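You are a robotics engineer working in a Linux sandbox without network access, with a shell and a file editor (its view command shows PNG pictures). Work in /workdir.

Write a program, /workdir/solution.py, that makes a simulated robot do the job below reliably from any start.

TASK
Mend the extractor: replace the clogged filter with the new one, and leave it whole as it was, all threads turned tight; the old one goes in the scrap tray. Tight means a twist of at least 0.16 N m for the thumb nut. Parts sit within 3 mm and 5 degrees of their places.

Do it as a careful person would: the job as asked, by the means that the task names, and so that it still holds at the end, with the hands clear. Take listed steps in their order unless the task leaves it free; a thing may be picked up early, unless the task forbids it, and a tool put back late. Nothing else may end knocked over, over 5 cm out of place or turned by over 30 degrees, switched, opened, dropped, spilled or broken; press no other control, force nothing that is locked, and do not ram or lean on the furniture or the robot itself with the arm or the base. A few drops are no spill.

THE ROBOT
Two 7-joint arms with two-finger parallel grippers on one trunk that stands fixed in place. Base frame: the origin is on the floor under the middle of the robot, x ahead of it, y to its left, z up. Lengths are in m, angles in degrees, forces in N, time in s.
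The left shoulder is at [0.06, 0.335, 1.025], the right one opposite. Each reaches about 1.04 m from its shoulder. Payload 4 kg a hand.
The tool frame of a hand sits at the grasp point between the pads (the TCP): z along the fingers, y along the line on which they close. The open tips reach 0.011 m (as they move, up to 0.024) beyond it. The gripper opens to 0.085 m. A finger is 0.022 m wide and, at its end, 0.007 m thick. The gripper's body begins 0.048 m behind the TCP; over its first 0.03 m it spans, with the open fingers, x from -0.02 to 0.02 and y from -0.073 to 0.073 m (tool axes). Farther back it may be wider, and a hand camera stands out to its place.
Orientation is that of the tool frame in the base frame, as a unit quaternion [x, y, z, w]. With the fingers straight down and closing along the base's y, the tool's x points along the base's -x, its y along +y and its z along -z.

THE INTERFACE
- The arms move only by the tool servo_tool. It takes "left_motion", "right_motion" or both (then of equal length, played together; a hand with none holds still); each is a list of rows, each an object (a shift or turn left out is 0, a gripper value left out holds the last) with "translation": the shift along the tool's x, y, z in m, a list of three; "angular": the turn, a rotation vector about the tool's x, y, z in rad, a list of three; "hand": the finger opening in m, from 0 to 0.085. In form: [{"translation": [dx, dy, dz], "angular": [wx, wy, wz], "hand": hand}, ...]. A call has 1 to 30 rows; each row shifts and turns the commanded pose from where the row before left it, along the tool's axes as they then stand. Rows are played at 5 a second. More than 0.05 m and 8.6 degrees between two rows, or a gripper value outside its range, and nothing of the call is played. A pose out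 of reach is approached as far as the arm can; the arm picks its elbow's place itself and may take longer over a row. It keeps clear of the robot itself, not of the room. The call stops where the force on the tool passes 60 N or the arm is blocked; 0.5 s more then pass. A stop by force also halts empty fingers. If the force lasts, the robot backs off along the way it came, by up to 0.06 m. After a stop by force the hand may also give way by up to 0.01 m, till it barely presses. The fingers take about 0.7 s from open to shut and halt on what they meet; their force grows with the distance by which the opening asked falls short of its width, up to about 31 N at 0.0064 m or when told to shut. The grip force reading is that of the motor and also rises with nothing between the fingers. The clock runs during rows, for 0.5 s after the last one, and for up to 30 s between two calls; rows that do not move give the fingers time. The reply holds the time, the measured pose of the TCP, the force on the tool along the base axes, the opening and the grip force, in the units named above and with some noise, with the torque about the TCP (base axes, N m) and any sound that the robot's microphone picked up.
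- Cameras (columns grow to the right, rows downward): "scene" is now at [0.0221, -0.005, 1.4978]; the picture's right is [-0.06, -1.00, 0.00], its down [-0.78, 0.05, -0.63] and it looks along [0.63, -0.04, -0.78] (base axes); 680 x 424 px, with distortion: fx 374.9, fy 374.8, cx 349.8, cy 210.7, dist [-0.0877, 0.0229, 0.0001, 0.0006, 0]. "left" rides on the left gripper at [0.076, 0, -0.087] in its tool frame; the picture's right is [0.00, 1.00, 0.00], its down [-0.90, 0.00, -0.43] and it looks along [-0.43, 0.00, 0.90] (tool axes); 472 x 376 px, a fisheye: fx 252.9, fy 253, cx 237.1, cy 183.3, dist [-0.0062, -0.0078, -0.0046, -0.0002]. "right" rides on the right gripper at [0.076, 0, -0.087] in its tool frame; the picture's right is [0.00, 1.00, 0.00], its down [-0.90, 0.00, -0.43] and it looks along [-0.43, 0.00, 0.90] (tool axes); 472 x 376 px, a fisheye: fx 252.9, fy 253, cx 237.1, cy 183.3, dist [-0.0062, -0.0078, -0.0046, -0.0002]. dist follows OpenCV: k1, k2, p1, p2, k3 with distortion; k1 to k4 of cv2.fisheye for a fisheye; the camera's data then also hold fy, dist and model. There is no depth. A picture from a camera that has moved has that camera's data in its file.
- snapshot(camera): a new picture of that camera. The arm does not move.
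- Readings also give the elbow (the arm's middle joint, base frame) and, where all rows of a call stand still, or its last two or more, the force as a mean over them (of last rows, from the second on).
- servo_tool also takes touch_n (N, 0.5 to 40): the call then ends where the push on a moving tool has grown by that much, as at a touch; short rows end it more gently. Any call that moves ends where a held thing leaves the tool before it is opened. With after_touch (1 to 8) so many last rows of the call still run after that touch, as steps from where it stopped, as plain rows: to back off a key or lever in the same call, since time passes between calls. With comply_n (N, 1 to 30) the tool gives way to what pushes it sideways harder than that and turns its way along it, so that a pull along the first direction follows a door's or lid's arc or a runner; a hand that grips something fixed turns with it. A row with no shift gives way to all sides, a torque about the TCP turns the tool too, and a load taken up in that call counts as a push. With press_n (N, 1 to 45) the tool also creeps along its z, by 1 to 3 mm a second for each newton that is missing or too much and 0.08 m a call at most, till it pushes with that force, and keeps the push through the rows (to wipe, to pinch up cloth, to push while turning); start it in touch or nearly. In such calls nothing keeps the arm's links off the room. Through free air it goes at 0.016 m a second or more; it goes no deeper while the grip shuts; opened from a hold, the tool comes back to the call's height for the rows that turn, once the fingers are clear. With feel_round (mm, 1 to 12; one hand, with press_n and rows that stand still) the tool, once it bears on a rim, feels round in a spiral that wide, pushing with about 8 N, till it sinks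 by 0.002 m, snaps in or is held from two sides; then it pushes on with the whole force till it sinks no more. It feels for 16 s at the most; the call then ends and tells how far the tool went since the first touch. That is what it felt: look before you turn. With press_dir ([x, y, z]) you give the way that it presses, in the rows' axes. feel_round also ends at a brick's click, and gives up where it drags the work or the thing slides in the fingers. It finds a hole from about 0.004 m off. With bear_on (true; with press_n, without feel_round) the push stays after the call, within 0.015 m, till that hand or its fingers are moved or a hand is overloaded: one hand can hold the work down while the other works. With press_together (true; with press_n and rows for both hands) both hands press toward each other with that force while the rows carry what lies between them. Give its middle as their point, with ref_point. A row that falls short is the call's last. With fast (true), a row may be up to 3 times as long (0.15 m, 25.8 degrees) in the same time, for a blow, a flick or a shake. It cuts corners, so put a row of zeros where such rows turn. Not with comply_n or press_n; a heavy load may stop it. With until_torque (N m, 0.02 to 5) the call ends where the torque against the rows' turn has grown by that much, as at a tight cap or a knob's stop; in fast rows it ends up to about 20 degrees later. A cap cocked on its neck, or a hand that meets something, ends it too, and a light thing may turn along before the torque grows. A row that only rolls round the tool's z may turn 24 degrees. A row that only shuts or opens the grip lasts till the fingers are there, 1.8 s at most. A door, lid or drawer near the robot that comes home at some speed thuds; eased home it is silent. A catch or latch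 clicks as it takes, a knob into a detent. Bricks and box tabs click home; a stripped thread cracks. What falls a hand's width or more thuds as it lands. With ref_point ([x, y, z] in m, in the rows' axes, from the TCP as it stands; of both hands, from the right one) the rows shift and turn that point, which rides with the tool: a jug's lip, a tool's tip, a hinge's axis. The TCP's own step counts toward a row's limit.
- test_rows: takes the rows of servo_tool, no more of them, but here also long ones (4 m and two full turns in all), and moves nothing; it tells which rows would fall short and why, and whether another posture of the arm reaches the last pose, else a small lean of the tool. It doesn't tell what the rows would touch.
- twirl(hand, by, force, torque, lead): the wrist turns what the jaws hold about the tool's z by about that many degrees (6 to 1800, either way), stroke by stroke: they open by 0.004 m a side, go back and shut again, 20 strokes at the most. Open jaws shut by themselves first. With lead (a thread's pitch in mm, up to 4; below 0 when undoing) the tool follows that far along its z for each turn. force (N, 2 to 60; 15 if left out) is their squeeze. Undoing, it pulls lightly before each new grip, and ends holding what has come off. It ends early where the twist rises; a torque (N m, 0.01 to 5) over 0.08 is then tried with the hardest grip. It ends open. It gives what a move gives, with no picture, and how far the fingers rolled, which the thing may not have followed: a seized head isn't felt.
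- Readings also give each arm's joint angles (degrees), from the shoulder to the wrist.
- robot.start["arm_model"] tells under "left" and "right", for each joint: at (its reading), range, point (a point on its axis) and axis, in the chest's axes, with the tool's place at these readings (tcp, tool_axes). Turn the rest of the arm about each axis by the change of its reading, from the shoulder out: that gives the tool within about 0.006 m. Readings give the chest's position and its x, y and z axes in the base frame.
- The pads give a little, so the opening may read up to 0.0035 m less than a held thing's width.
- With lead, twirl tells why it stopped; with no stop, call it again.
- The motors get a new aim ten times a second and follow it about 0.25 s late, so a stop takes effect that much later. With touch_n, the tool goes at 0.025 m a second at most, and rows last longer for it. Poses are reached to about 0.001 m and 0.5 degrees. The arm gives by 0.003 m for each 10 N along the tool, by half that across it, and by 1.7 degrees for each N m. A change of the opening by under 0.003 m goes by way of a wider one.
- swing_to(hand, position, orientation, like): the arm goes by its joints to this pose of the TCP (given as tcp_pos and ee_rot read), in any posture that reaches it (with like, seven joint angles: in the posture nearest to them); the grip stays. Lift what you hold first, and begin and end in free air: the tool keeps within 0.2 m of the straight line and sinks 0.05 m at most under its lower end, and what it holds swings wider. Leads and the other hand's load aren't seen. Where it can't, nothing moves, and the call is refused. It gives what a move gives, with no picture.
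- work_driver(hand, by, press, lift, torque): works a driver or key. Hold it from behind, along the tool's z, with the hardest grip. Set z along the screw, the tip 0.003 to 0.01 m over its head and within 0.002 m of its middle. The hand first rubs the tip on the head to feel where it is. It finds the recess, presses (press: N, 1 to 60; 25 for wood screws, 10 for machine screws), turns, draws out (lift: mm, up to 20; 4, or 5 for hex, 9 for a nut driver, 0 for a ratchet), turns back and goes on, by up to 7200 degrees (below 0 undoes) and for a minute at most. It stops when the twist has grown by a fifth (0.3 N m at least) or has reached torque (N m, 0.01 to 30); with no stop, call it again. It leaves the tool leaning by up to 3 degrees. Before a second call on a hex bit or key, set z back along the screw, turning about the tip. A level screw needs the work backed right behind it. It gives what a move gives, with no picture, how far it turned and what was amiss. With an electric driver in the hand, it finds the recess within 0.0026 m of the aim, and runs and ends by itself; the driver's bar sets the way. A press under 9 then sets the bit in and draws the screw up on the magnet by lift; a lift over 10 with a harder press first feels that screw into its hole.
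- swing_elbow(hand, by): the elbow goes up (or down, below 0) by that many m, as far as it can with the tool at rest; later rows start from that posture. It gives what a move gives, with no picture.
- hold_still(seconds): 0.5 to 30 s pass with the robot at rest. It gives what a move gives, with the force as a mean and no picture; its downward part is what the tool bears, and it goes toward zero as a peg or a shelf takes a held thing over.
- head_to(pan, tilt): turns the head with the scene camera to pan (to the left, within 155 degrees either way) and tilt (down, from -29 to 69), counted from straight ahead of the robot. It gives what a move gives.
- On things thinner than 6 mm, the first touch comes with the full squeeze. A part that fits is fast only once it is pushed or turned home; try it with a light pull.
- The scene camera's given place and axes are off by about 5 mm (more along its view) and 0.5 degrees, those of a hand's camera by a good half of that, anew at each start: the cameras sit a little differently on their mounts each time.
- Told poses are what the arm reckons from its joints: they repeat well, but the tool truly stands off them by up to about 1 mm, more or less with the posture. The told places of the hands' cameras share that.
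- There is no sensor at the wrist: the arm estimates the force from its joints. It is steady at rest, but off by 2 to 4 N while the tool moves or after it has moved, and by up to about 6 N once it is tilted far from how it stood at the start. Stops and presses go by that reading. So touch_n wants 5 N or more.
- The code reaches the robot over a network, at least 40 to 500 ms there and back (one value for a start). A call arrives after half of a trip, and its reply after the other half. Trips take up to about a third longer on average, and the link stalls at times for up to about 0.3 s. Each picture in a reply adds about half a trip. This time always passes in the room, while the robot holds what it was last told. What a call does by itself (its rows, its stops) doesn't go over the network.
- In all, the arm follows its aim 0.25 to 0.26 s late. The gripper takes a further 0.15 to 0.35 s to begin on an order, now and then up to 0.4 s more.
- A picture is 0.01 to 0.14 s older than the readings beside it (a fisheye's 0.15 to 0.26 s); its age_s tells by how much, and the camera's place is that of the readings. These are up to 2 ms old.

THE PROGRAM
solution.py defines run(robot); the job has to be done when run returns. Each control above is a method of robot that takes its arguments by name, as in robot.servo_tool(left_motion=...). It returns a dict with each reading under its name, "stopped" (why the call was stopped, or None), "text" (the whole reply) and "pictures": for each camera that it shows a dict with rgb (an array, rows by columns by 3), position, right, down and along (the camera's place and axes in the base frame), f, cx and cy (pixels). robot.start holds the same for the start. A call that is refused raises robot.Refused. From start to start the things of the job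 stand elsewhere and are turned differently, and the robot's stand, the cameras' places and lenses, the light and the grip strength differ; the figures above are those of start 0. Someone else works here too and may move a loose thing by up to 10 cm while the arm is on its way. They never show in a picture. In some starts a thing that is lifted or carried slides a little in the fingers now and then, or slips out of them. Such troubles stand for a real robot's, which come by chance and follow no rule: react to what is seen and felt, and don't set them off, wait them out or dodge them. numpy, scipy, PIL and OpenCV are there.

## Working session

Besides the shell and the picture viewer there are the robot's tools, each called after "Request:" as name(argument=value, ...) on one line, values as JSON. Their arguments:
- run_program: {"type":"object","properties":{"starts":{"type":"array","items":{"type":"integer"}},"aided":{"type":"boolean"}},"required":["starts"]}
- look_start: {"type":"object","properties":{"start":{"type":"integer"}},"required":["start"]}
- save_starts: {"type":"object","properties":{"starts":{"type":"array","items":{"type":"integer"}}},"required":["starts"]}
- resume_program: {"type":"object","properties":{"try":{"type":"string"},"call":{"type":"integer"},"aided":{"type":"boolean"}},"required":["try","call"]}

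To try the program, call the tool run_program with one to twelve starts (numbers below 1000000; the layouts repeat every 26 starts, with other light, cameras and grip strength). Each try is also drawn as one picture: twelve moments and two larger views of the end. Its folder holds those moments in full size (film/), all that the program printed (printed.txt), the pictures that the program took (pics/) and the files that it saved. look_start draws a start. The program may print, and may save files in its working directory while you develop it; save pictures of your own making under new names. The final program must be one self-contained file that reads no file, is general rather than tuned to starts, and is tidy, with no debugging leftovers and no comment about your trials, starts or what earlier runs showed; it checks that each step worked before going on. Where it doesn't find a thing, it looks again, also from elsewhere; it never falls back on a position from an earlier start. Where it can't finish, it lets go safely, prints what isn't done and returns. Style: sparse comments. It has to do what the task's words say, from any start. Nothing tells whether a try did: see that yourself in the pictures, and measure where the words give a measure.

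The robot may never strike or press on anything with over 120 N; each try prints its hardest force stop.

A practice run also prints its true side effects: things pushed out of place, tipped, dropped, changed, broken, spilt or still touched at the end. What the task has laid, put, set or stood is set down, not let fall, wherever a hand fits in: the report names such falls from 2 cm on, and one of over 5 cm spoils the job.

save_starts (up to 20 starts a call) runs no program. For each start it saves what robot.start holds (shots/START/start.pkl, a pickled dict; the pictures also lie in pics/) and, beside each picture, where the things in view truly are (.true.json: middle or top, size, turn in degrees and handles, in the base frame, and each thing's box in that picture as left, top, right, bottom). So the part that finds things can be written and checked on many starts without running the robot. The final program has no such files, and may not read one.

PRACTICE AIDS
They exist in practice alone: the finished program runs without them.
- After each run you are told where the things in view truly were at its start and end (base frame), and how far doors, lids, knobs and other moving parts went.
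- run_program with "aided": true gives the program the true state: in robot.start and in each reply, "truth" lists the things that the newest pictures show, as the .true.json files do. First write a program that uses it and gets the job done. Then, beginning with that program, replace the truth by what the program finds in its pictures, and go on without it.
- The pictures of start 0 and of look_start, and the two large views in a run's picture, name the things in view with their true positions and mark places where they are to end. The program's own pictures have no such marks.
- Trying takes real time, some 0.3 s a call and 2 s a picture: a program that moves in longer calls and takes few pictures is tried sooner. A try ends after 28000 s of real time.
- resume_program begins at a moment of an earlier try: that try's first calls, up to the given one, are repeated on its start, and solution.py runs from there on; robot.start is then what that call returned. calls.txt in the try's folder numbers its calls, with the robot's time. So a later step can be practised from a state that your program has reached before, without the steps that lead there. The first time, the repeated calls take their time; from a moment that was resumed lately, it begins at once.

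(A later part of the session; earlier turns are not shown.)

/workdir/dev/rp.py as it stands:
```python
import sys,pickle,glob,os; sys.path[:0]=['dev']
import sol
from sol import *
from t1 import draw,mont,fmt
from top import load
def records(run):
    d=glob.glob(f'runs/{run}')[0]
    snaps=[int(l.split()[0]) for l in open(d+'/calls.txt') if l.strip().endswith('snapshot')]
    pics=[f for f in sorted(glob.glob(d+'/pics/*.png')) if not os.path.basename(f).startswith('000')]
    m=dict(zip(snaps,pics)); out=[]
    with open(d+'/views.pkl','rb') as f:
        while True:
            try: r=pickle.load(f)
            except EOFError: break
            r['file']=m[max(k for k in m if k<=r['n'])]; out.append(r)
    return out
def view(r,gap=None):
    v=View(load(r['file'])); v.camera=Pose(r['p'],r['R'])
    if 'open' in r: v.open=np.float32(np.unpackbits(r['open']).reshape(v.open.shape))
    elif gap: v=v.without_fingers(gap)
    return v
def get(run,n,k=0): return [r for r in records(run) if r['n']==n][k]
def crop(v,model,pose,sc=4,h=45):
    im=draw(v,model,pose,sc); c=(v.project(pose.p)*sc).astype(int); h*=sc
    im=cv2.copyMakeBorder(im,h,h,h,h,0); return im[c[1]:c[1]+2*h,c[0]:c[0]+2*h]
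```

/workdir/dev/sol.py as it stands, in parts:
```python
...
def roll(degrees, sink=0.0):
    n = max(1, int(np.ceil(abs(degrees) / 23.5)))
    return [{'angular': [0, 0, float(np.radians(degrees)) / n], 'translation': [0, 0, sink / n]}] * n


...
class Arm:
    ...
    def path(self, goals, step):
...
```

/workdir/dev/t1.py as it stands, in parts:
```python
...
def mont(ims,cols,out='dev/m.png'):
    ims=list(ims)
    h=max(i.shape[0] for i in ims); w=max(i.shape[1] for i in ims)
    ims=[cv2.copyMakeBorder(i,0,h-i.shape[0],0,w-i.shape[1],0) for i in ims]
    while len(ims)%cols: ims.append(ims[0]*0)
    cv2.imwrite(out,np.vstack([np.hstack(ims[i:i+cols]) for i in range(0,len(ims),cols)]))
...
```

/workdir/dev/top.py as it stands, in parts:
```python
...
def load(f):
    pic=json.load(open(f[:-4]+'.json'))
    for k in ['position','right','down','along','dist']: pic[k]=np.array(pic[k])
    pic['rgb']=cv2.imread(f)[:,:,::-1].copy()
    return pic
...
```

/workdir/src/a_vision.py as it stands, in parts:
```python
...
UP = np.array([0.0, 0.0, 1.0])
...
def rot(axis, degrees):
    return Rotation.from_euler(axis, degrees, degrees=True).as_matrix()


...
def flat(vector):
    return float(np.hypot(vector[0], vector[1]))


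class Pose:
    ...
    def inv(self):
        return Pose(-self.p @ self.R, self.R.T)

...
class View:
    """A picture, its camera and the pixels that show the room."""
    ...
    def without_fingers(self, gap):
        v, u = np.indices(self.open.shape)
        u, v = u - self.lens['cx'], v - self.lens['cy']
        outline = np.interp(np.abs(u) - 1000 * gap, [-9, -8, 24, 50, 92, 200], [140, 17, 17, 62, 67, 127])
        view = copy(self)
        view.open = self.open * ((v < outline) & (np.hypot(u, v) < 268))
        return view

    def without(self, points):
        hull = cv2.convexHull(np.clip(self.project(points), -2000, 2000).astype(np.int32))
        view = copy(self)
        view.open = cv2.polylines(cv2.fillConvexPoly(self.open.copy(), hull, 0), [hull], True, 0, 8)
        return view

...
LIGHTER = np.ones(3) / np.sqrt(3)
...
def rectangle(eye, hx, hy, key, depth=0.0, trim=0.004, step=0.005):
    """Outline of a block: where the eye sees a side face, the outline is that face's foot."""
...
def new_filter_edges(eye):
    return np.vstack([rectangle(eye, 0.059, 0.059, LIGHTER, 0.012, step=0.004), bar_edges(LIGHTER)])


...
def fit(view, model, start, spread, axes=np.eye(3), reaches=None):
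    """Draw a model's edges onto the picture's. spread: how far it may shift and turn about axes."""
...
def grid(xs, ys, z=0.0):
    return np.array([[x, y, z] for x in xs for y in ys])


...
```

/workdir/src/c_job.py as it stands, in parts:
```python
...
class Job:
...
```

```bash
cd /workdir; L=runs/013_start0/log.txt; n=$(grep -n 'locate right new filter' $L | head -1 | cut -d: -f1); tail -n +$n $L | grep -v '  servo\|  hold_' | head -70 | cut -c1-165; echo; L=runs/013_start22/log.txt; n=$(grep -n 'locate right new filter' $L | head -1 | cut -d: -f1); tail -n +$n $L | head -75 | cut -c1-165
```

```text
 484.4 #179 locate right new filter
 491.8 #183   sight new filter [569.4, -231.7, 751.8] y45.6 t0.0 ['0.91/1.00'] others ['0.82', '0.53'] 7 ERR [-0.6, 0.3, -0.2] true yaw 46.0 tilt 0
 491.8 #183 pick right new filter [647.6, 46.0, 803.6] y90.5 t0.0
 497.0 #186   sight new filter [569.7, -232.0, 752.0] y45.7 t0.0 ['0.71/0.77'] others ['0.60', '0.41'] 7 ERR [-0.3, 0.0, 0.0] true yaw 46.0 tilt 0
 503.8 #189 take_up right new filter
 509.7 #193   hold new filter change [-0.3, 0.1, 0.2] [-0.0, -0.1, -0.1] 0.81 1 [569.5, -232.8, 872.9] y45.7 t0.1 ERR [0.5, -0.8, -0.1] true yaw 46.0 tilt 0
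 509.7 #193 fit_onto right extractor  
 509.7 #193 locate right extractor
 514.9 #196   sight extractor [647.5, 45.8, 817.3] y90.6 t0.0 ['0.95/0.57'] others ['0.72', '0.58'] 6 ERR [0.5, -0.2, -0.7] true yaw -89.0 tilt 0
 520.0 #199   hold new filter change [1.2, 0.2, 0.3] [0.0, 0.5, -0.1] 0.74 1 [647.1, 47.6, 839.6] y90.7 t0.7 ERR [0.1, 0.6, -0.4] true yaw 91.0 tilt 0
 520.0 #199   sight extractor [566.1, -18.9, 815.4] y90.1 t0.0 ['0.72/0.36'] others ['0.98', '0.71'] 6 ERR [-80.9, -64.9, -2.6] true yaw -89.0 tilt 0
 531.2 #206   hold new filter change [-2.8, 0.1, 10.7] [-0.0, -0.5, 0.1] 0.73 21 [566.3, -20.6, 822.4] y89.7 t0.4 ERR [0.3, -0.6, -11.6] true yaw 90.0 tilt 0
 531.2 #206   sight extractor [647.6, 45.4, 817.9] y90.6 t0.0 ['0.96/0.64'] others ['0.77', '0.65'] 6 ERR [0.6, -0.6, -0.1] true yaw -89.0 tilt 0
 542.3 #213   hold new filter change [2.5, -0.0, 0.5] [-0.0, 0.1, 0.0] 0.82 1 [647.0, 47.6, 835.8] y90.6 t0.4 ERR [-0.0, 2.6, -11.2] true yaw 91.0 tilt 0
 542.3 #213   sight extractor [569.2, -22.4, 815.4] y90.2 t0.0 ['0.67/0.36'] others ['0.97', '0.70'] 6 ERR [-77.8, -68.4, -2.6] true yaw -89.0 tilt 0
 580.3 #226   hold new filter change [-2.6, 0.9, -0.5] [-0.0, 0.8, 0.2] 0.71 21 [565.8, -23.1, 855.9] y90.0 t0.8 ERR [0.8, -0.1, -11.1] true yaw 90.0 tilt 2
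 580.3 #226 locate right extractor
 585.5 #230   sight extractor [647.3, 45.7, 817.8] y90.7 t0.0 ['0.95/0.69'] others ['0.74', '0.62'] 6 ERR [0.3, -0.3, -0.2] true yaw -89.0 tilt 0
 590.1 #233   sight extractor [647.6, 45.5, 817.5] y90.6 t0.0 ['0.96/0.57'] others ['0.72', '0.58'] 6 ERR [0.6, -0.5, -0.5] true yaw -89.0 tilt 0
 595.1 #236   hold new filter change [1.7, -0.3, 0.2] [-0.0, -0.0, 0.1] 0.76 1 [646.6, 48.1, 839.1] y90.7 t0.1 ERR [0.6, 1.1, -11.9] true yaw 91.0 tilt 1
 595.1 #236   sight extractor None [] others ['0.98', '0.85'] 6 
 601.8 #241   hold new filter change [2.1, -0.0, 0.3] [-0.0, -0.0, -0.1] 0.75 1 [647.5, 47.8, 835.3] y90.8 t0.1 ERR [0.5, 2.8, -11.7] true yaw 91.0 tilt 1
 601.8 #241   sight extractor [662.4, 45.6, 817.7] y90.8 t0.0 ['0.59/0.38'] others ['0.97', '0.70'] 6 ERR [15.4, -0.4, -0.3] true yaw -89.0 tilt 0
 609.0 #246   hold new filter change [-12.1, -0.1, -1.6] [-0.0, -0.2, -0.1] 0.73 21 [662.8, 33.2, 835.7] y90.9 t0.2 ERR [0.8, -8.8, -11.3] true yaw 91.0 tilt 1
 609.0 #246   sight extractor [647.2, 45.0, 817.9] y90.7 t0.0 ['0.88/0.50'] others ['0.94', '0.65'] 6 ERR [0.2, -1.0, -0.1] true yaw -89.0 tilt 0
 641.2 #258   hold new filter change [-19.4, -0.8, -1.3] [-0.1, 4.5, -0.4] 0.86 21 [646.2, 24.5, 858.4] y90.5 t9.2 ERR [0.2, -27.5, -15.6] true yaw 90.0 tilt 10
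 641.2 #258 locate right extractor
 646.7 #261   sight extractor None [] others ['0.58', '0.57'] 6 
 654.6 #264   sight extractor [649.4, 46.6, 816.1] y90.9 t0.1 ['0.94/1.00'] others ['0.66', '0.62'] 6 
 662.8 #267   sight extractor None [] others ['0.56', '0.53'] 6 
 667.0 #270   sight extractor [562.4, 210.0, 818.2] y93.8 t0.0 ['0.72/0.51'] others ['0.74', '0.54'] 6 ERR [-84.6, 165.0, 0.2] true yaw -90.0 tilt 0
 678.2 #274   sight extractor [548.5, 236.2, 814.4] y-176.4 t0.0 ['0.69/0.60'] others ['0.79', '0.59'] 6 ERR [-98.5, 191.2, -3.6] true yaw -90.0 tilt 0
 678.2 #274 !! fit_onto Setback('the new filter is held too awkwardly')
 678.2 #274 recover
 680.5 #275 set_down right [724.4, -136.3, 751.6] y90.0 t0.0 
 688.4 #278   hold new filter change [0.1, 0.3, 0.4] [-0.0, 0.9, 0.1] 0.83 1 [725.8, -134.7, 788.0] y89.9 t0.9 ERR [-0.2, -29.7, -11.0] true yaw 90.0 tilt 1
 693.4 #280 release right
 697.2 #282 locate right new filter
 700.3 #285   sight new filter [723.9, -106.7, 752.3] y89.7 t0.0 ['0.84/1.00'] others ['0.49', '0.46'] 7 ERR [-0.1, 0.3, 0.3] true yaw 90.0 tilt 0
 700.3 #285 pick right new filter [548.5, 236.2, 800.4] y-176.4 t0.0
 704.7 #288   sight new filter [724.3, -107.2, 752.1] y89.5 t0.0 ['0.80/0.76'] others ['0.47', '0.46'] 7 ERR [0.3, -0.2, 0.1] true yaw 90.0 tilt 0
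 712.8 #292 take_up right new filter
 718.7 #296   hold new filter change [0.2, 0.3, 0.3] [0.0, 0.1, 0.1] 0.76 1 [725.4, -106.4, 871.9] y89.5 t0.1 ERR [0.4, -0.4, -0.1] true yaw 89.0 tilt 0
 718.7 #296 fit_onto right extractor  
 718.7 #296 locate right extractor
 725.1 #299   sight extractor None [] others ['0.58', '0.57'] 6 
 734.1 #302   sight extractor [649.5, 46.6, 815.9] y-89.0 t0.1 ['0.93/1.00'] others ['0.67', '0.65'] 6 
 742.2 #305   sight extractor [647.3, 45.8, 817.6] y-89.6 t0.0 ['0.95/0.52'] others ['0.74', '0.59'] 6 ERR [0.3, 0.8, -0.4] true yaw -90.0 tilt 0
 747.4 #308   hold new filter change [-10.6, 0.2, 9.4] [-0.0, -0.4, 0.0] 0.71 21 [647.0, 38.7, 827.6] y90.6 t0.4 ERR [0.0, -8.3, -12.4] true yaw 90.0 tilt 0
 747.4 #308   sight extractor [647.1, 45.0, 819.7] y-89.4 t0.0 ['0.71/0.46'] others ['0.67', '0.57'] 6 ERR [0.1, -0.0, 1.7] true yaw -90.0 tilt 0
 756.1 #314   hold new filter change [-11.7, 0.0, -3.2] [-0.0, -0.6, -0.2] 0.80 21 [647.0, 32.5, 837.9] y90.7 t0.5 ERR [1.0, -20.5, -12.1] true yaw 90.0 tilt 0
 756.1 #314   sight extractor [647.2, 45.1, 817.3] y-89.4 t0.0 ['0.81/0.31'] others ['0.63', '0.55'] 6 ERR [0.2, 0.1, -0.7] true yaw -90.0 tilt 0
 763.3 #319   hold new filter change [-0.2, -0.1, 0.2] [-0.0, 0.6, 0.0] 0.82 1 [647.7, 44.9, 835.8] y90.7 t0.7 ERR [0.7, -20.1, -12.2] true yaw 90.0 tilt 1
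 763.3 #319   sight extractor None [] others ['0.95', '0.92'] 6 
 797.0 #331   hold new filter change [2.3, 1.1, 1.4] [-0.0, 7.1, 0.6] 0.76 1 [648.4, 51.8, 852.3] y94.2 t8.6 ERR [2.4, -18.2, -14.7] true yaw 94.0 tilt 9
 797.0 #331 locate right extractor
 802.1 #335   sight extractor [647.5, 45.7, 817.2] y-89.6 t0.0 ['0.86/0.65'] others ['0.67', '0.63'] 6 ERR [0.5, 0.7, -0.8] true yaw -90.0 tilt 0
 807.0 #338   hold new filter change [-1.7, -0.1, -0.3] [0.0, -0.2, -0.3] 0.72 1 [646.7, 44.0, 839.5] y90.7 t0.4 ERR [0.7, -22.0, -11.5] true yaw 91.0 tilt 2
 807.0 #338   sight extractor None [] others ['0.94', '0.92'] 6 
 815.1 #344   hold new filter change [-12.8, -0.2, -2.3] [-0.0, -1.2, -0.0] 0.78 21 [646.6, 33.3, 835.3] y90.2 t1.0 ERR [1.6, -34.7, -10.7] true yaw 90.0 tilt 1
 815.1 #344   sight extractor [643.3, 45.1, 820.2] y-89.4 t0.0 ['0.80/0.35'] others ['0.77', '0.72'] 6 ERR [-3.7, 0.1, 2.2] true yaw -90.0 tilt 0
 822.5 #349   hold new filter change [-0.3, -0.2, 0.7] [0.0, 1.2, 0.1] 0.80 1 [643.6, 45.0, 837.6] y90.7 t0.9 ERR [1.6, -35.0, -12.4] true yaw 91.0 tilt 2
 822.5 #349   sight extractor None [] others ['0.73', '0.52'] 6 
 853.7 #359   hold new filter change [-0.0, -0.2, 0.2] [-0.0, 0.4, -0.2] 0.80 1 [641.8, 47.9, 853.4] y90.5 t0.7 ERR [0.8, -35.1, -11.6] true yaw 90.0 tilt 1
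 853.7 #359 locate right extractor
 858.8 #363   sight extractor [647.1, 45.7, 817.6] y-89.5 t0.0 ['0.85/0.70'] others ['0.65', '0.62'] 6 ERR [0.1, 0.7, -0.4] true yaw -90.0 tilt 0
 863.6 #366   hold new filter change [0.0, -0.1, 0.2] [-0.0, 0.2, 0.0] 0.81 1 [646.8, 45.6, 840.0] y90.5 t0.4 ERR [0.8, -35.4, -12.0] true yaw 90.0 tilt 1
 863.6 #366   sight extractor None [] others ['0.56', '0.38'] 6 
 897.7 #378   hold new filter change [0.1, -0.2, 0.3] [-0.0, 0.4, -0.4] 0.79 1 [646.0, 49.4, 853.7] y91.0 t0.7 ERR [1.0, -35.6, -12.3] true yaw 91.0 tilt 1
 897.7 #378 !! fit_onto Setback('the new filter does not go into its place')

 436.6 #179 locate right new filter
 439.8 #180     servo l 11  [419.7, 398.8, 998.9] q3,7 -30.1 94.7 f [0.1, 0.1, -0.8] tz 0.01 gap 0.0853  
 443.3 #181     servo r 13  [763.0, -245.2, 875.2] q3,7 -15.4 84.5 f [1.0, -1.6, 0.1] tz 0.2 gap 0.0853  
 444.0 #183   sight new filter [759.5, -211.6, 751.6] y139.7 t0.0 ['0.91/1.00'] others ['0.65', '0.48'] 7 ERR [0.5, 0.4, -0.4] true yaw 140.0 tilt 0
 444.0 #183 pick right new filter [697.2, 44.2, 803.1] y90.0 t0.0
 449.5 #184     servo r 22  [759.2, -212.0, 773.7] q3,7 18.1 -51.6 f [0.5, -0.8, 0.5] tz 0.03 gap 0.03  
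 450.2 #186   sight new filter [759.6, -211.8, 751.7] y139.7 t0.0 ['0.69/0.78'] others ['0.63', '0.62'] 7 ERR [0.6, 0.2, -0.3] true yaw 140.0 tilt 0
 451.7 #187     servo r 2  [759.2, -211.7, 774.0] q3,7 18.2 -52.1 f [0.1, -0.7, 0.4] tz -0.02 gap 0.03  
 454.1 #188     servo r 9 {'touch_n': 7} [759.9, -211.7, 756.0] q3,7 18.1 -52.3 f [0.1, -0.6, 0.9] tz 0.2 gap 0.03  
 455.4 #189     servo r 1  [759.9, -211.7, 756.1] q3,7 18.1 -52.4 f [0.5, -0.3, 1.1] tz 0.14 gap 0.0081  
 455.4 #189 take_up right new filter
 457.8 #190     servo r 9 {'touch_n': 12} [760.1, -211.8, 786.1] q3,7 18.2 -52.0 f [0.3, -0.2, -0.6] tz 0.01 gap 0.0081  
 459.6 #191     servo r 6  [759.7, -212.8, 875.0] q3,7 18.5 -51.1 f [0.6, -1.1, 0.0] tz 0.07 gap 0.0081  
 460.3 #193   hold new filter change [-0.3, -0.1, 0.2] [-0.0, 0.2, 0.2] 0.86 1 [759.2, -211.7, 870.3] y139.6 t0.1 ERR [0.2, 0.3, -0.7] true yaw 140.0 tilt 0
 460.3 #193 fit_onto right extractor  
 460.3 #193 locate right extractor
 464.6 #194     servo r 18  [592.3, 43.6, 875.7] q3,7 -24.8 53.6 f [0.2, -1.6, -2.0] tz 0.08 gap 0.0081  
 465.4 #196   sight extractor [697.5, 45.3, 817.6] y89.8 t0.0 ['0.92/0.57'] others ['0.73', '0.63'] 6 ERR [0.5, 0.3, -0.4] true yaw -90.0 tilt 0
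 469.6 #197     servo r 9  [697.5, 46.8, 845.0] q3,7 -22.6 61.1 f [1.8, -1.0, -0.8] tz 0.12 gap 0.0081  
 471.1 #199   hold new filter change [-8.1, 0.1, -2.1] [0.0, -0.4, 0.0] 0.74 21 [697.8, 37.7, 841.0] y-89.8 t0.7 ERR [-0.2, -8.3, -0.0] true yaw -90.0 tilt 1
 471.1 #199   sight extractor None [] others ['0.54', '0.45'] 6 
 473.2 #200     servo r 3  [697.3, 46.7, 874.2] q3,7 -22.4 61.1 f [2.2, -0.3, -0.9] tz 0.15 gap 0.0081  
 474.8 #201     servo r 5  [697.6, 53.9, 843.2] q3,7 -22.5 60.2 f [1.9, 0.1, -0.5] tz 0.31 gap 0.0081  
 475.9 #202     servo r 3  [697.5, 54.1, 840.0] q3,7 -22.6 60.8 f [1.3, -0.6, 0.5] tz 0.39 gap 0.0081  
 476.7 #204   hold new filter change [0.4, -0.2, -2.1] [0.0, 0.1, 0.1] 0.72 1 [697.5, 45.4, 837.9] y-90.1 t0.2 ERR [-0.5, -8.6, 1.9] true yaw -90.0 tilt 0
 476.7 #204   sight extractor None [] others ['0.87', '0.60'] 6 
 478.6 #205     servo r 2  [697.5, 54.2, 840.0] q3,7 -22.3 60.6 f [1.0, -0.3, 0.1] tz 0.29 gap 0.0081  
 479.7 #206     servo r 3  [697.3, 53.8, 837.4] q3,7 -22.6 60.8 f [1.0, 0.1, 0.4] tz 0.24 gap 0.0081  
 480.5 #208   hold new filter change [0.4, 0.0, -2.1] [0.0, -0.1, -0.0] 0.74 21 [697.3, 44.8, 837.4] y-90.1 t0.0 ERR [0.3, -8.2, 3.4] true yaw -90.0 tilt 0
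 480.5 #208   sight extractor None [] others ['0.88', '0.46'] 6 
 482.4 #209     servo r 2  [697.4, 55.0, 837.1] q3,7 -22.6 60.7 f [1.0, 0.4, -0.2] tz 0.25 gap 0.0081  
 483.6 #210     servo r 3  [698.1, 53.7, 836.0] q3,7 -22.5 60.3 f [1.6, 0.0, -0.1] tz 0.25 gap 0.0081  
 484.8 #211     servo r 3  [697.7, 53.9, 835.8] q3,7 -22.5 60.8 f [1.4, 0.6, 0.3] tz 0.17 gap 0.0081  
 486.3 #212     servo r 15 {'touch_n': 6} [697.9, 54.9, 833.6] q3,7 -22.7 61.0 f [0.9, 0.6, 1.4] tz 0.24 gap 0.0081 stopped in row 5 (right hand): touch 
 488.9 #214     servo r 15 {'touch_n': 6} [698.1, 55.0, 833.7] q3,7 -22.6 61.1 f [0.6, -0.4, 0.9] tz 0.23 gap 0.0081 stopped in row 4 (right hand): touch 
 507.2 #216     servo r 10 {'press_n': 8, 'feel_round': 3} [696.7, 55.0, 828.4] q3,7 -23.7 61.4 f [-1.4, -5.4, 7.7] tz 0.35 gap 0.0081  [('the right tool went since 
 508.6 #217     servo r 4  [694.5, 58.4, 868.3] q3,7 -23.1 59.9 f [0.5, 0.4, -2.0] tz 0.13 gap 0.0081  
 509.3 #219   hold new filter change [7.6, -0.2, 6.4] [0.0, 3.4, -0.1] 0.81 21 [694.3, 58.2, 863.7] y-91.0 t5.8 ERR [-0.7, 0.2, -0.3] true yaw -91.0 tilt 6
 509.3 #219 locate right extractor
 510.5 #220     servo r 2  [694.3, 57.8, 875.1] q3,7 -23.1 59.9 f [0.4, 0.0, -0.8] tz 0.23 gap 0.0081  
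 513.7 #221     servo r 13  [594.2, 44.7, 876.0] q3,7 6.6 -38.4 f [-0.1, -0.3, -0.4] tz 0.16 gap 0.0081  
 514.5 #223   sight extractor [697.5, 45.1, 818.0] y89.8 t0.0 ['0.93/0.34'] others ['0.45', '0.42'] 6 ERR [0.5, 0.1, -0.0] true yaw -90.0 tilt 0
 519.2 #224     servo r 16  [697.6, 44.9, 844.7] q3,7 -18.6 60.1 f [0.7, -1.1, 0.2] tz 0.09 gap 0.0081  
 519.9 #226   hold new filter change [1.4, 0.2, 0.2] [0.0, -0.2, -0.2] 0.79 1 [697.6, 46.0, 840.4] y-90.4 t0.3 ERR [0.6, 1.0, -0.6] true yaw -91.0 tilt 0
 519.9 #226   sight extractor None [] others ['0.85', '0.42'] 6 
 521.8 #227     servo r 2  [697.4, 44.1, 842.8] q3,7 -18.8 60.5 f [0.1, -0.7, -0.2] tz 0.03 gap 0.0081  
 522.9 #228     servo r 3  [697.0, 44.0, 839.7] q3,7 -18.7 60.2 f [0.5, -0.4, -0.5] tz 0.17 gap 0.0081  
 524.1 #229     servo r 3  [698.1, 43.9, 841.5] q3,7 -18.7 60.6 f [0.9, -0.4, -1.4] tz 0.14 gap 0.0081  
 525.3 #230     servo r 3  [696.9, 44.3, 840.0] q3,7 -18.7 60.0 f [0.6, -1.0, -1.4] tz 0.15 gap 0.0081  
 526.1 #232   hold new filter change [1.1, 0.4, -1.8] [-0.0, 0.0, -0.2] 0.81 1 [697.3, 46.1, 837.1] y-90.3 t0.1 ERR [0.3, 2.1, 1.1] true yaw -91.0 tilt 0
 526.1 #232   sight extractor None [] others ['0.92', '0.67'] 6 
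 527.8 #233     servo r 2  [697.5, 42.9, 840.0] q3,7 -18.7 60.1 f [-0.1, -1.0, -1.0] tz 0.24 gap 0.0081  
 529.0 #234     servo r 3  [696.7, 43.2, 838.8] q3,7 -18.7 60.0 f [-0.3, -0.5, -0.7] tz 0.29 gap 0.0081  
 529.8 #236   hold new filter change [1.0, 0.0, -0.3] [0.0, 0.3, -0.1] 0.81 1 [697.2, 46.0, 837.0] y-90.2 t0.3 ERR [0.2, 3.0, 2.0] true yaw -91.0 tilt 0
 529.8 #236   sight extractor None [] others ['0.91', '0.69'] 6 
 531.6 #237     servo r 2  [696.5, 42.4, 839.6] q3,7 -18.4 60.1 f [-0.1, -1.0, -1.2] tz 0.18 gap 0.0081  
 532.8 #238     servo r 3  [697.8, 42.8, 838.1] q3,7 -18.6 60.1 f [0.2, -0.8, -1.0] tz 0.11 gap 0.0081  
 534.0 #239     servo r 3  [697.4, 41.8, 838.4] q3,7 -18.6 60.1 f [0.9, -1.0, -1.4] tz 0.13 gap 0.0081  
 535.1 #240     servo r 3  [696.4, 42.6, 838.1] q3,7 -18.4 60.1 f [1.7, -0.9, -0.7] tz 0.2 gap 0.0081  
 536.9 #241     servo r 16 {'touch_n': 6} [696.9, 43.1, 832.9] q3,7 -18.3 60.0 f [1.0, -1.0, 1.1] tz 0.24 gap 0.0081 stopped in row 6 (right hand): touch 
 539.5 #243     servo r 13 {'touch_n': 6} [696.6, 43.9, 832.1] q3,7 -18.3 60.1 f [1.7, 0.0, -0.2] tz 0.3 gap 0.0081 stopped in row 4 (right hand): touch 
 544.3 #245     servo r 10 {'press_n': 8, 'feel_round': 3} [697.6, 45.5, 808.2] q3,7 -18.8 60.7 f [-0.4, 0.9, 1.1] tz 0.24 gap 0.0081 stopped in row 10 (right hand):
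 545.5 #246 release right
 546.6 #247     servo r 1  [697.6, 45.6, 808.2] q3,7 -18.8 60.7 f [0.4, 0.9, 0.3] tz 0.19 gap 0.0208  
 548.2 #248     servo r 5  [697.2, 46.0, 874.8] q3,7 -18.3 60.7 f [0.0, -0.1, -0.1] tz 0.12 gap 0.0208  
 548.2 #248 locate right extractor
 549.6 #249     servo r 2  [694.2, 28.0, 875.9] q3,7 -17.8 61.1 f [0.6, 0.0, -0.2] tz 0.16 gap 0.0853  
 550.4 #251   sight extractor [697.4, 45.2, 817.6] y89.8 t0.0 ['0.94/0.87'] others ['0.69', '0.63'] 6 ERR [0.4, 0.2, -0.4] true yaw -90.0 tilt 0
 550.4 #251 locate right new filter
 552.2 #252     servo r 2  [696.6, 26.0, 875.6] q3,7 -18.0 61.6 f [1.0, -0.1, 0.1] tz 0.19 gap 0.0853  
 553.0 #254   sight new filter [697.6, 45.5, 817.8] y89.8 t0.0 ['0.82/0.98'] others ['0.49', '0.46'] 8 ERR [-0.4, 0.5, 13.8] true yaw -91.0 tilt 0
 553.0 #254 locate right new filter
 554.5 #255     servo r 2  [695.0, 28.6, 876.0] q3,7 -17.9 61.3 f [1.5, -0.3, -0.2] tz 0.22 gap 0.0853  
 555.3 #257   sight new filter [697.6, 45.6, 817.9] y89.9 t0.0 ['0.79/0.96'] others ['0.52', '0.51'] 8 ERR [-0.4, 0.6, 13.9] true yaw -91.0 tilt 0
 555.3 #257 pick right new filter [697.4, 45.2, 803.6] y89.8 t0.0
```

```bash
cd /workdir; cat >> dev/rp.py <<'E'
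class Fake:
    Refused=RuntimeError
    start=pickle.load(open('shots/0/start.pkl','rb'))
NAMES = {'extractor': 'fume extractor', 'guard': 'filter guard'}
TOP = {'extractor': 0.031, 'guard': -0.008, 'clogged filter': 0.0, 'new filter': 0.0, 'thumb nut': 0.009, 'scrap tray': 0.015}
def true(r,name=None,near=None):
    name=name or r['part']
    T=[t for t in r.get('truth') or [] if t['name']==NAMES.get(name,name)]
    if not T: return None
    t=min(T,key=lambda t:0 if near is None else flat(near-t['centre']))
    return Pose(t['centre']+TOP[name]*UP,rot('z',t['yaw']+90*(name=='scrap tray')))
def job(r):
    j=Job(Fake); j.table=r['table']
    for q,(pose,fell,on) in zip(j.parts,r['parts']):
        q.pose=pose and Pose(*pose); q.fell=fell
        if on is not None: q.on_stud=on
    return j,j.parts[r['index']]
E
cat > /tmp/a.py <<'E'
import sys,json; sys.path[:0]=['dev']
from rp import *
ims=[]
for run,n in (('013_start0',193),('013_start0',196),('013_start0',199),('013_start22',199),('013_start22',232),('013_start22',254)):
    r=get(run,n); ims.append(cv2.resize(cv2.imread(r['file']),None,fx=1.3,fy=1.3,interpolation=cv2.INTER_CUBIC))
mont(ims,3)
E
python /tmp/a.py
```

```text
(no output)
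```

View /workdir/dev/m.png

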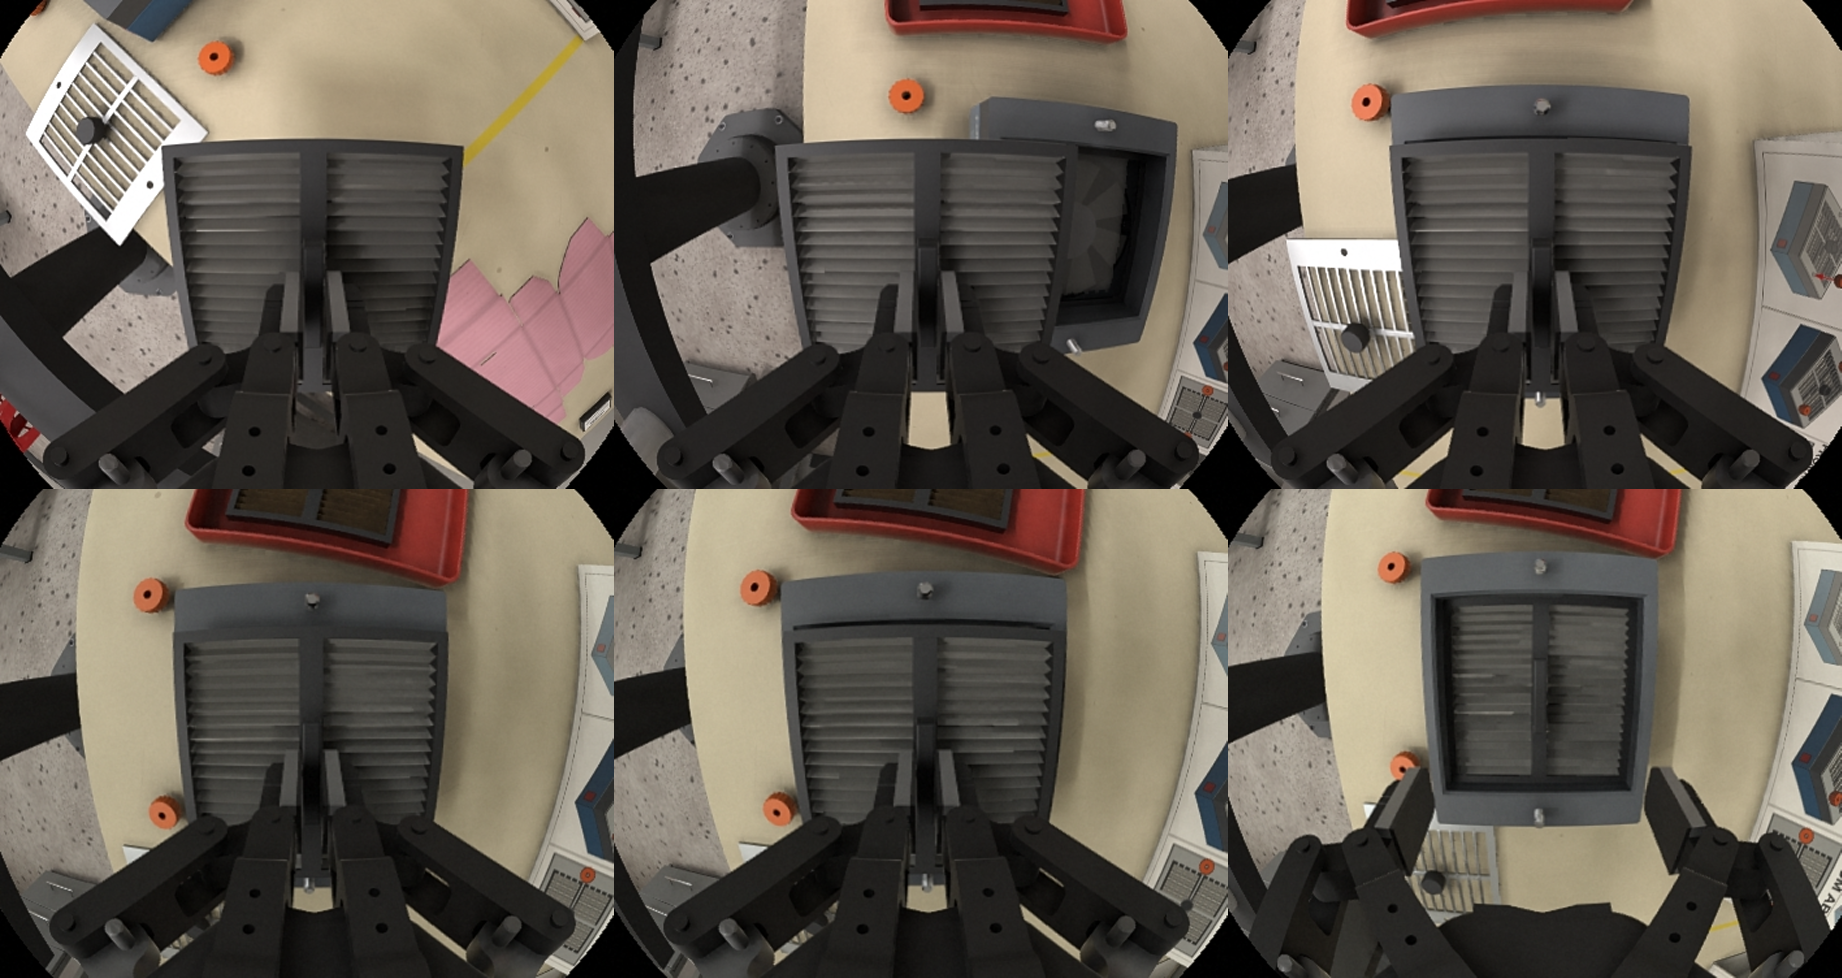

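```bash
cd /workdir; cat > /tmp/a.py <<'E'
import sys,json; sys.path[:0]=['dev']
from rp import *
def inner(eye): return np.vstack([new_filter_edges(eye),rectangle(eye,0.054,0.054,-LIGHTER,step=0.004)[:27]])
def hp(v):
    g=np.log(v.rgb.mean(2)+5); g=cv2.GaussianBlur(g,(0,0),0.8); d=np.abs(cv2.Sobel(g,-1,0,1)); return d-cv2.GaussianBlur(d,(0,0),3)
for run,ns in (('013_start0',(193,196,199,296,299,305,308)),('013_start22',(193,196,199,204,219,223,226,232)),('013_start3',None),('013_start16',None)):
    R=records(run); H=[r for r in R if r['part']=='new filter' and 'tip' in r]; h0=H[0]
    cam2tip=Pose(h0['p'],h0['R']).inv()@Pose(*h0['tip'])
    if ns is None: ns=sorted({r['n'] for r in R if H[0]['n']<=r['n']<=H[-1]['n']})
    for n in ns:
        r=[r for r in R if r['n']==n][0]; v=View(load(r['file'])); v.camera=Pose(r['p'],r['R']); v=v.without_fingers(.008)
        tip=v.camera@cam2tip
        if n in (h0['n'],296): held=Pose(*r['held']); ref=hp(v); print()
        if n==219: held=held
        start=tip@held; out=[]
        for model in (new_filter_edges,inner):
            sp=[0.005, 0.001, 0.005, 0.001, 0.15, 0.01]
            f=fit(v,model,start,sp,tip.R)
            F=[fit(v,model,tip @ Pose([x, 0, z], rot('y', pitch)) @ held,sp,tip.R) for x in (-0.004, 0.004) for z in (0, 0.005) for pitch in (-24, -12, 0, 12, 24)]
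            F=[g for g in F if np.linalg.norm(g.pose.p-f.pose.p)>.002]; g=max(F,key=lambda f:f.score)
            out.append('%.2f %s | %.2f %s'%(f.score,np.round((f.pose.p-start.p)@tip.R*1000,1),g.score,np.round((g.pose.p-start.p)@tip.R*1000,1)))
        m=v.open*(1-v.without(start@grid((-.055,.055),(-.055,.055))).open); m=cv2.erode(m,np.ones((9,9)))>0; a=hp(v)
        ncc=[np.corrcoef(ref[m],np.roll(a,k,0)[m])[0,1] for k in (-3,-2,-1,0,1,2,3)]
        print(run,n,*out,np.round(ncc,2))
E
python /tmp/a.py
```

```text
013_start0 193 0.81 [-0.3  0.1  0.2] | 0.71 [-8.3  0.2 -0.9] 0.78 [-0.4  0.1  0.3] | 0.50 [3.6 0.1 0.8] [-0.18 -0.3   0.33  1.    0.34 -0.29 -0.2 ]
013_start0 196 0.55 [-0.3  0.2  0. ] | 0.78 [-1.8  0.3 11.1] 0.59 [-0.4  0.2  0.1] | 0.71 [-2.3  0.2 11.4] [-0.1  -0.19  0.19  0.62  0.29 -0.17 -0.18]
013_start0 199 0.74 [0.9 0.2 0.5] | 0.59 [-7.  -0.2 -1.7] 0.57 [-0.2  0.6  2.1] | 0.58 [4.9 0.3 1.2] [-0.11 -0.15  0.26  0.66  0.28 -0.14 -0.13]

013_start0 296 0.76 [0.2 0.3 0.3] | 0.58 [-4.3  0.2 -0.8] 0.72 [0.1 0.3 0.3] | 0.44 [-4.3  0.2 -0.9] [-0.31 -0.42  0.32  1.    0.32 -0.41 -0.33]
013_start0 299 0.51 [0.2 0.2 0.2] | 0.75 [-1.4  0.4 11.9] 0.53 [-0.   0.3  0.2] | 0.59 [-1.6  0.4 11.8] [-0.2  -0.27  0.28  0.79  0.27 -0.26 -0.17]
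013_start0 305 0.60 [-0.   0.2  0.4] | 0.69 [-10.4   0.5   9.7] 0.63 [-0.2  0.2  0.4] | 0.60 [-1.6  0.4 11.9] [-0.22 -0.26  0.33  0.8   0.21 -0.3  -0.15]
013_start0 308 0.63 [0.4 0.3 0.3] | 0.64 [3.2 0.3 1. ] 0.63 [-0.1  0.3  0.2] | 0.60 [-5.7  0.3 -1.2] [-0.2  -0.22  0.33  0.76  0.21 -0.24 -0.06]

013_start22 193 0.86 [-0.3 -0.1  0.2] | 0.79 [-8.4 -0.1 -1.8] 0.86 [-0.3 -0.1  0.2] | 0.79 [-8.4 -0.1 -1.8] [-0.27 -0.35  0.32  1.    0.33 -0.35 -0.3 ]
013_start22 196 0.49 [-0.5 -0.1  0.3] | 0.79 [-1.9  0.  12.4] 0.49 [-0.5 -0.1  0.3] | 0.79 [-1.9  0.  12.4] [-0.13 -0.13  0.2   0.48  0.22 -0.13 -0.19]
013_start22 199 0.63 [-0.2 -0.1  0.2] | 0.74 [-8.4 -0.  -1.9] 0.63 [-0.2 -0.1  0.2] | 0.74 [-8.4 -0.  -1.9] [-0.12 -0.1   0.2   0.43  0.18 -0.07 -0.11]
013_start22 204 0.63 [ 0.3 -0.3 -2. ] | 0.63 [-5.6 -0.3 -3.5] 0.63 [ 0.3 -0.3 -2. ] | 0.63 [-5.6 -0.3 -3.5] [-0.11 -0.1   0.19  0.43  0.19 -0.08 -0.11]
013_start22 219 0.80 [ 0.1 -0.5  0.2] | 0.68 [-7.7 -0.4 -1.3] 0.80 [ 0.1 -0.5  0.2] | 0.68 [-7.7 -0.4 -1.3] [-0.07 -0.06  0.04  0.18  0.21  0.13 -0.01]
013_start22 223 0.56 [ 0.  -0.4  0.2] | 0.52 [-4.9 -0.4 -0.7] 0.56 [ 0.  -0.4  0.2] | 0.52 [-4.9 -0.4 -0.7] [-0.08 -0.08 -0.02  0.26  0.44  0.14 -0.16]
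013_start22 226 0.79 [ 1.4 -0.3  0.4] | 0.70 [-7.8 -0.3 -1.3] 0.79 [ 1.4 -0.3  0.4] | 0.70 [-7.8 -0.3 -1.3] [-0.1  -0.09  0.06  0.23  0.27  0.15 -0.07]
013_start22 232 0.81 [ 2.5  0.1 -1.4] | 0.69 [-7.4  0.2 -3.3] 0.81 [ 2.5  0.1 -1.4] | 0.69 [-7.4  0.2 -3.3] [-0.08 -0.07  0.06  0.22  0.27  0.14 -0.08]

013_start3 190 0.70 [0.  0.5 0. ] | 0.63 [-7.9  0.5 -1. ] 0.69 [ 0.1  0.5 -0. ] | 0.45 [0.2 0.9 5.8] [-0.04 -0.36  0.2   1.    0.2  -0.37 -0.06]
013_start3 193 0.47 [-0.   0.5  0.2] | 0.70 [-2.1  0.6 11.9] 0.51 [0.1 0.6 0. ] | 0.68 [-2.3  0.6 12. ] [-0.05 -0.24  0.09  0.62  0.25 -0.21 -0.15]
013_start3 196 0.87 [2.2 0.5 0.3] | 0.69 [-7.9  0.6 -1.1] 0.57 [1.1 0.7 1.3] | 0.69 [5.8 0.6 0.8] [-0.04 -0.22  0.09  0.62  0.27 -0.2  -0.15]
013_start3 202 0.85 [ 4.5  1.  -1.2] | 0.63 [-0.5  1.1 -1.8] 0.54 [1.3 0.8 0.7] | 0.64 [ 4.5  1.  -1.2] [-0.04 -0.22  0.1   0.62  0.27 -0.2  -0.15]
013_start3 207 0.65 [-0.   0.9 -4.4] | 0.83 [ 6.6  0.9 -3.6] 0.58 [ 1.1  0.8 -4.4] | 0.84 [ 6.6  0.8 -3.6] [-0.04 -0.2   0.11  0.6   0.26 -0.18 -0.13]
013_start3 219 0.51 [ 1.5  0.9 -0.1] | 0.57 [-8.2  0.9 -2.8] 0.55 [-0.6  0.9 -0.7] | 0.57 [4.4 0.9 0.6] [ 0.05  0.22  0.18  0.03 -0.04 -0.05 -0.07]
013_start3 223 0.46 [-3.5  0.9  7.5] | 0.75 [-3.   0.9 11.7] 0.54 [-0.6  0.9 -0.9] | 0.71 [-3.1  0.9 11.6] [ 0.09  0.26  0.15 -0.03 -0.07 -0.04 -0.05]
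013_start3 226 0.58 [2.9 0.9 0.5] | 0.77 [9.4 0.8 2.3] 0.59 [-0.7  0.9 -0.5] | 0.63 [4.  0.9 0.8] [ 0.1   0.18  0.09  0.01 -0.01 -0.04 -0.09]
013_start3 232 0.51 [-0.7  0.9 -2.3] | 0.67 [-3.1  0.8 11.6] 0.59 [ 0.2  1.  -5.4] | 0.64 [-3.3  0.8 11.6] [ 0.09  0.22  0.08 -0.04 -0.03 -0.04 -0.06]
013_start3 239 0.83 [ 0.4  0.8 -0.4] | 0.65 [-8.6  0.7 -2.9] 0.60 [-0.7  1.   0.4] | 0.63 [4.  0.7 0.6] [ 0.1   0.22  0.1  -0.01 -0.03 -0.05 -0.07]
013_start3 253 0.52 [ 2.4  0.5 -4.1] | 0.75 [-11.6  -0.2   8.9] 0.47 [-1.1  0.5  7.1] | 0.62 [ 2.1 -0.2 12.8] [ 0.14  0.12  0.07  0.03 -0.01 -0.08 -0.13]
013_start3 256 0.46 [-0.7  0.4 -0.6] | 0.82 [-3.1 -0.  11.3] 0.52 [-0.9  0.5 -0.2] | 0.71 [-3.3 -0.  11.3] [ 0.02  0.11  0.18  0.05 -0.07 -0.07 -0.07]
013_start3 259 0.74 [ 2.1  0.1 -0.3] | 0.56 [-8.5  0.1 -3.2] 0.38 [-0.   0.5 -2.6] | 0.56 [ 2.1  0.1 -0.3] [ 0.02  0.13  0.18  0.03 -0.08 -0.07 -0.07]

013_start16 191 0.84 [-0.3 -0.2 -0.1] | 0.74 [-9.  -0.2 -4. ] 0.76 [-0.6 -0.2 -0.1] | 0.42 [ 5.6 -0.2  2.5] [-0.21 -0.32  0.28  1.    0.29 -0.33 -0.25]
013_start16 194 0.55 [ 0.2 -0.4 -1. ] | 0.75 [-2.9 -0.1 12.8] 0.56 [-1.3 -0.3 -0.7] | 0.65 [-9.6 -0.1  9.9] [-0.13 -0.19  0.18  0.57  0.28 -0.19 -0.28]
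013_start16 197 0.66 [-0.2 -0.2 -0.2] | 0.64 [-6.5 -0.2 -2.9] 0.62 [-0.7 -0.2 -0.3] | 0.49 [-4.1 -0.7 -0.8] [-0.14 -0.16  0.18  0.52  0.26 -0.15 -0.23]
```

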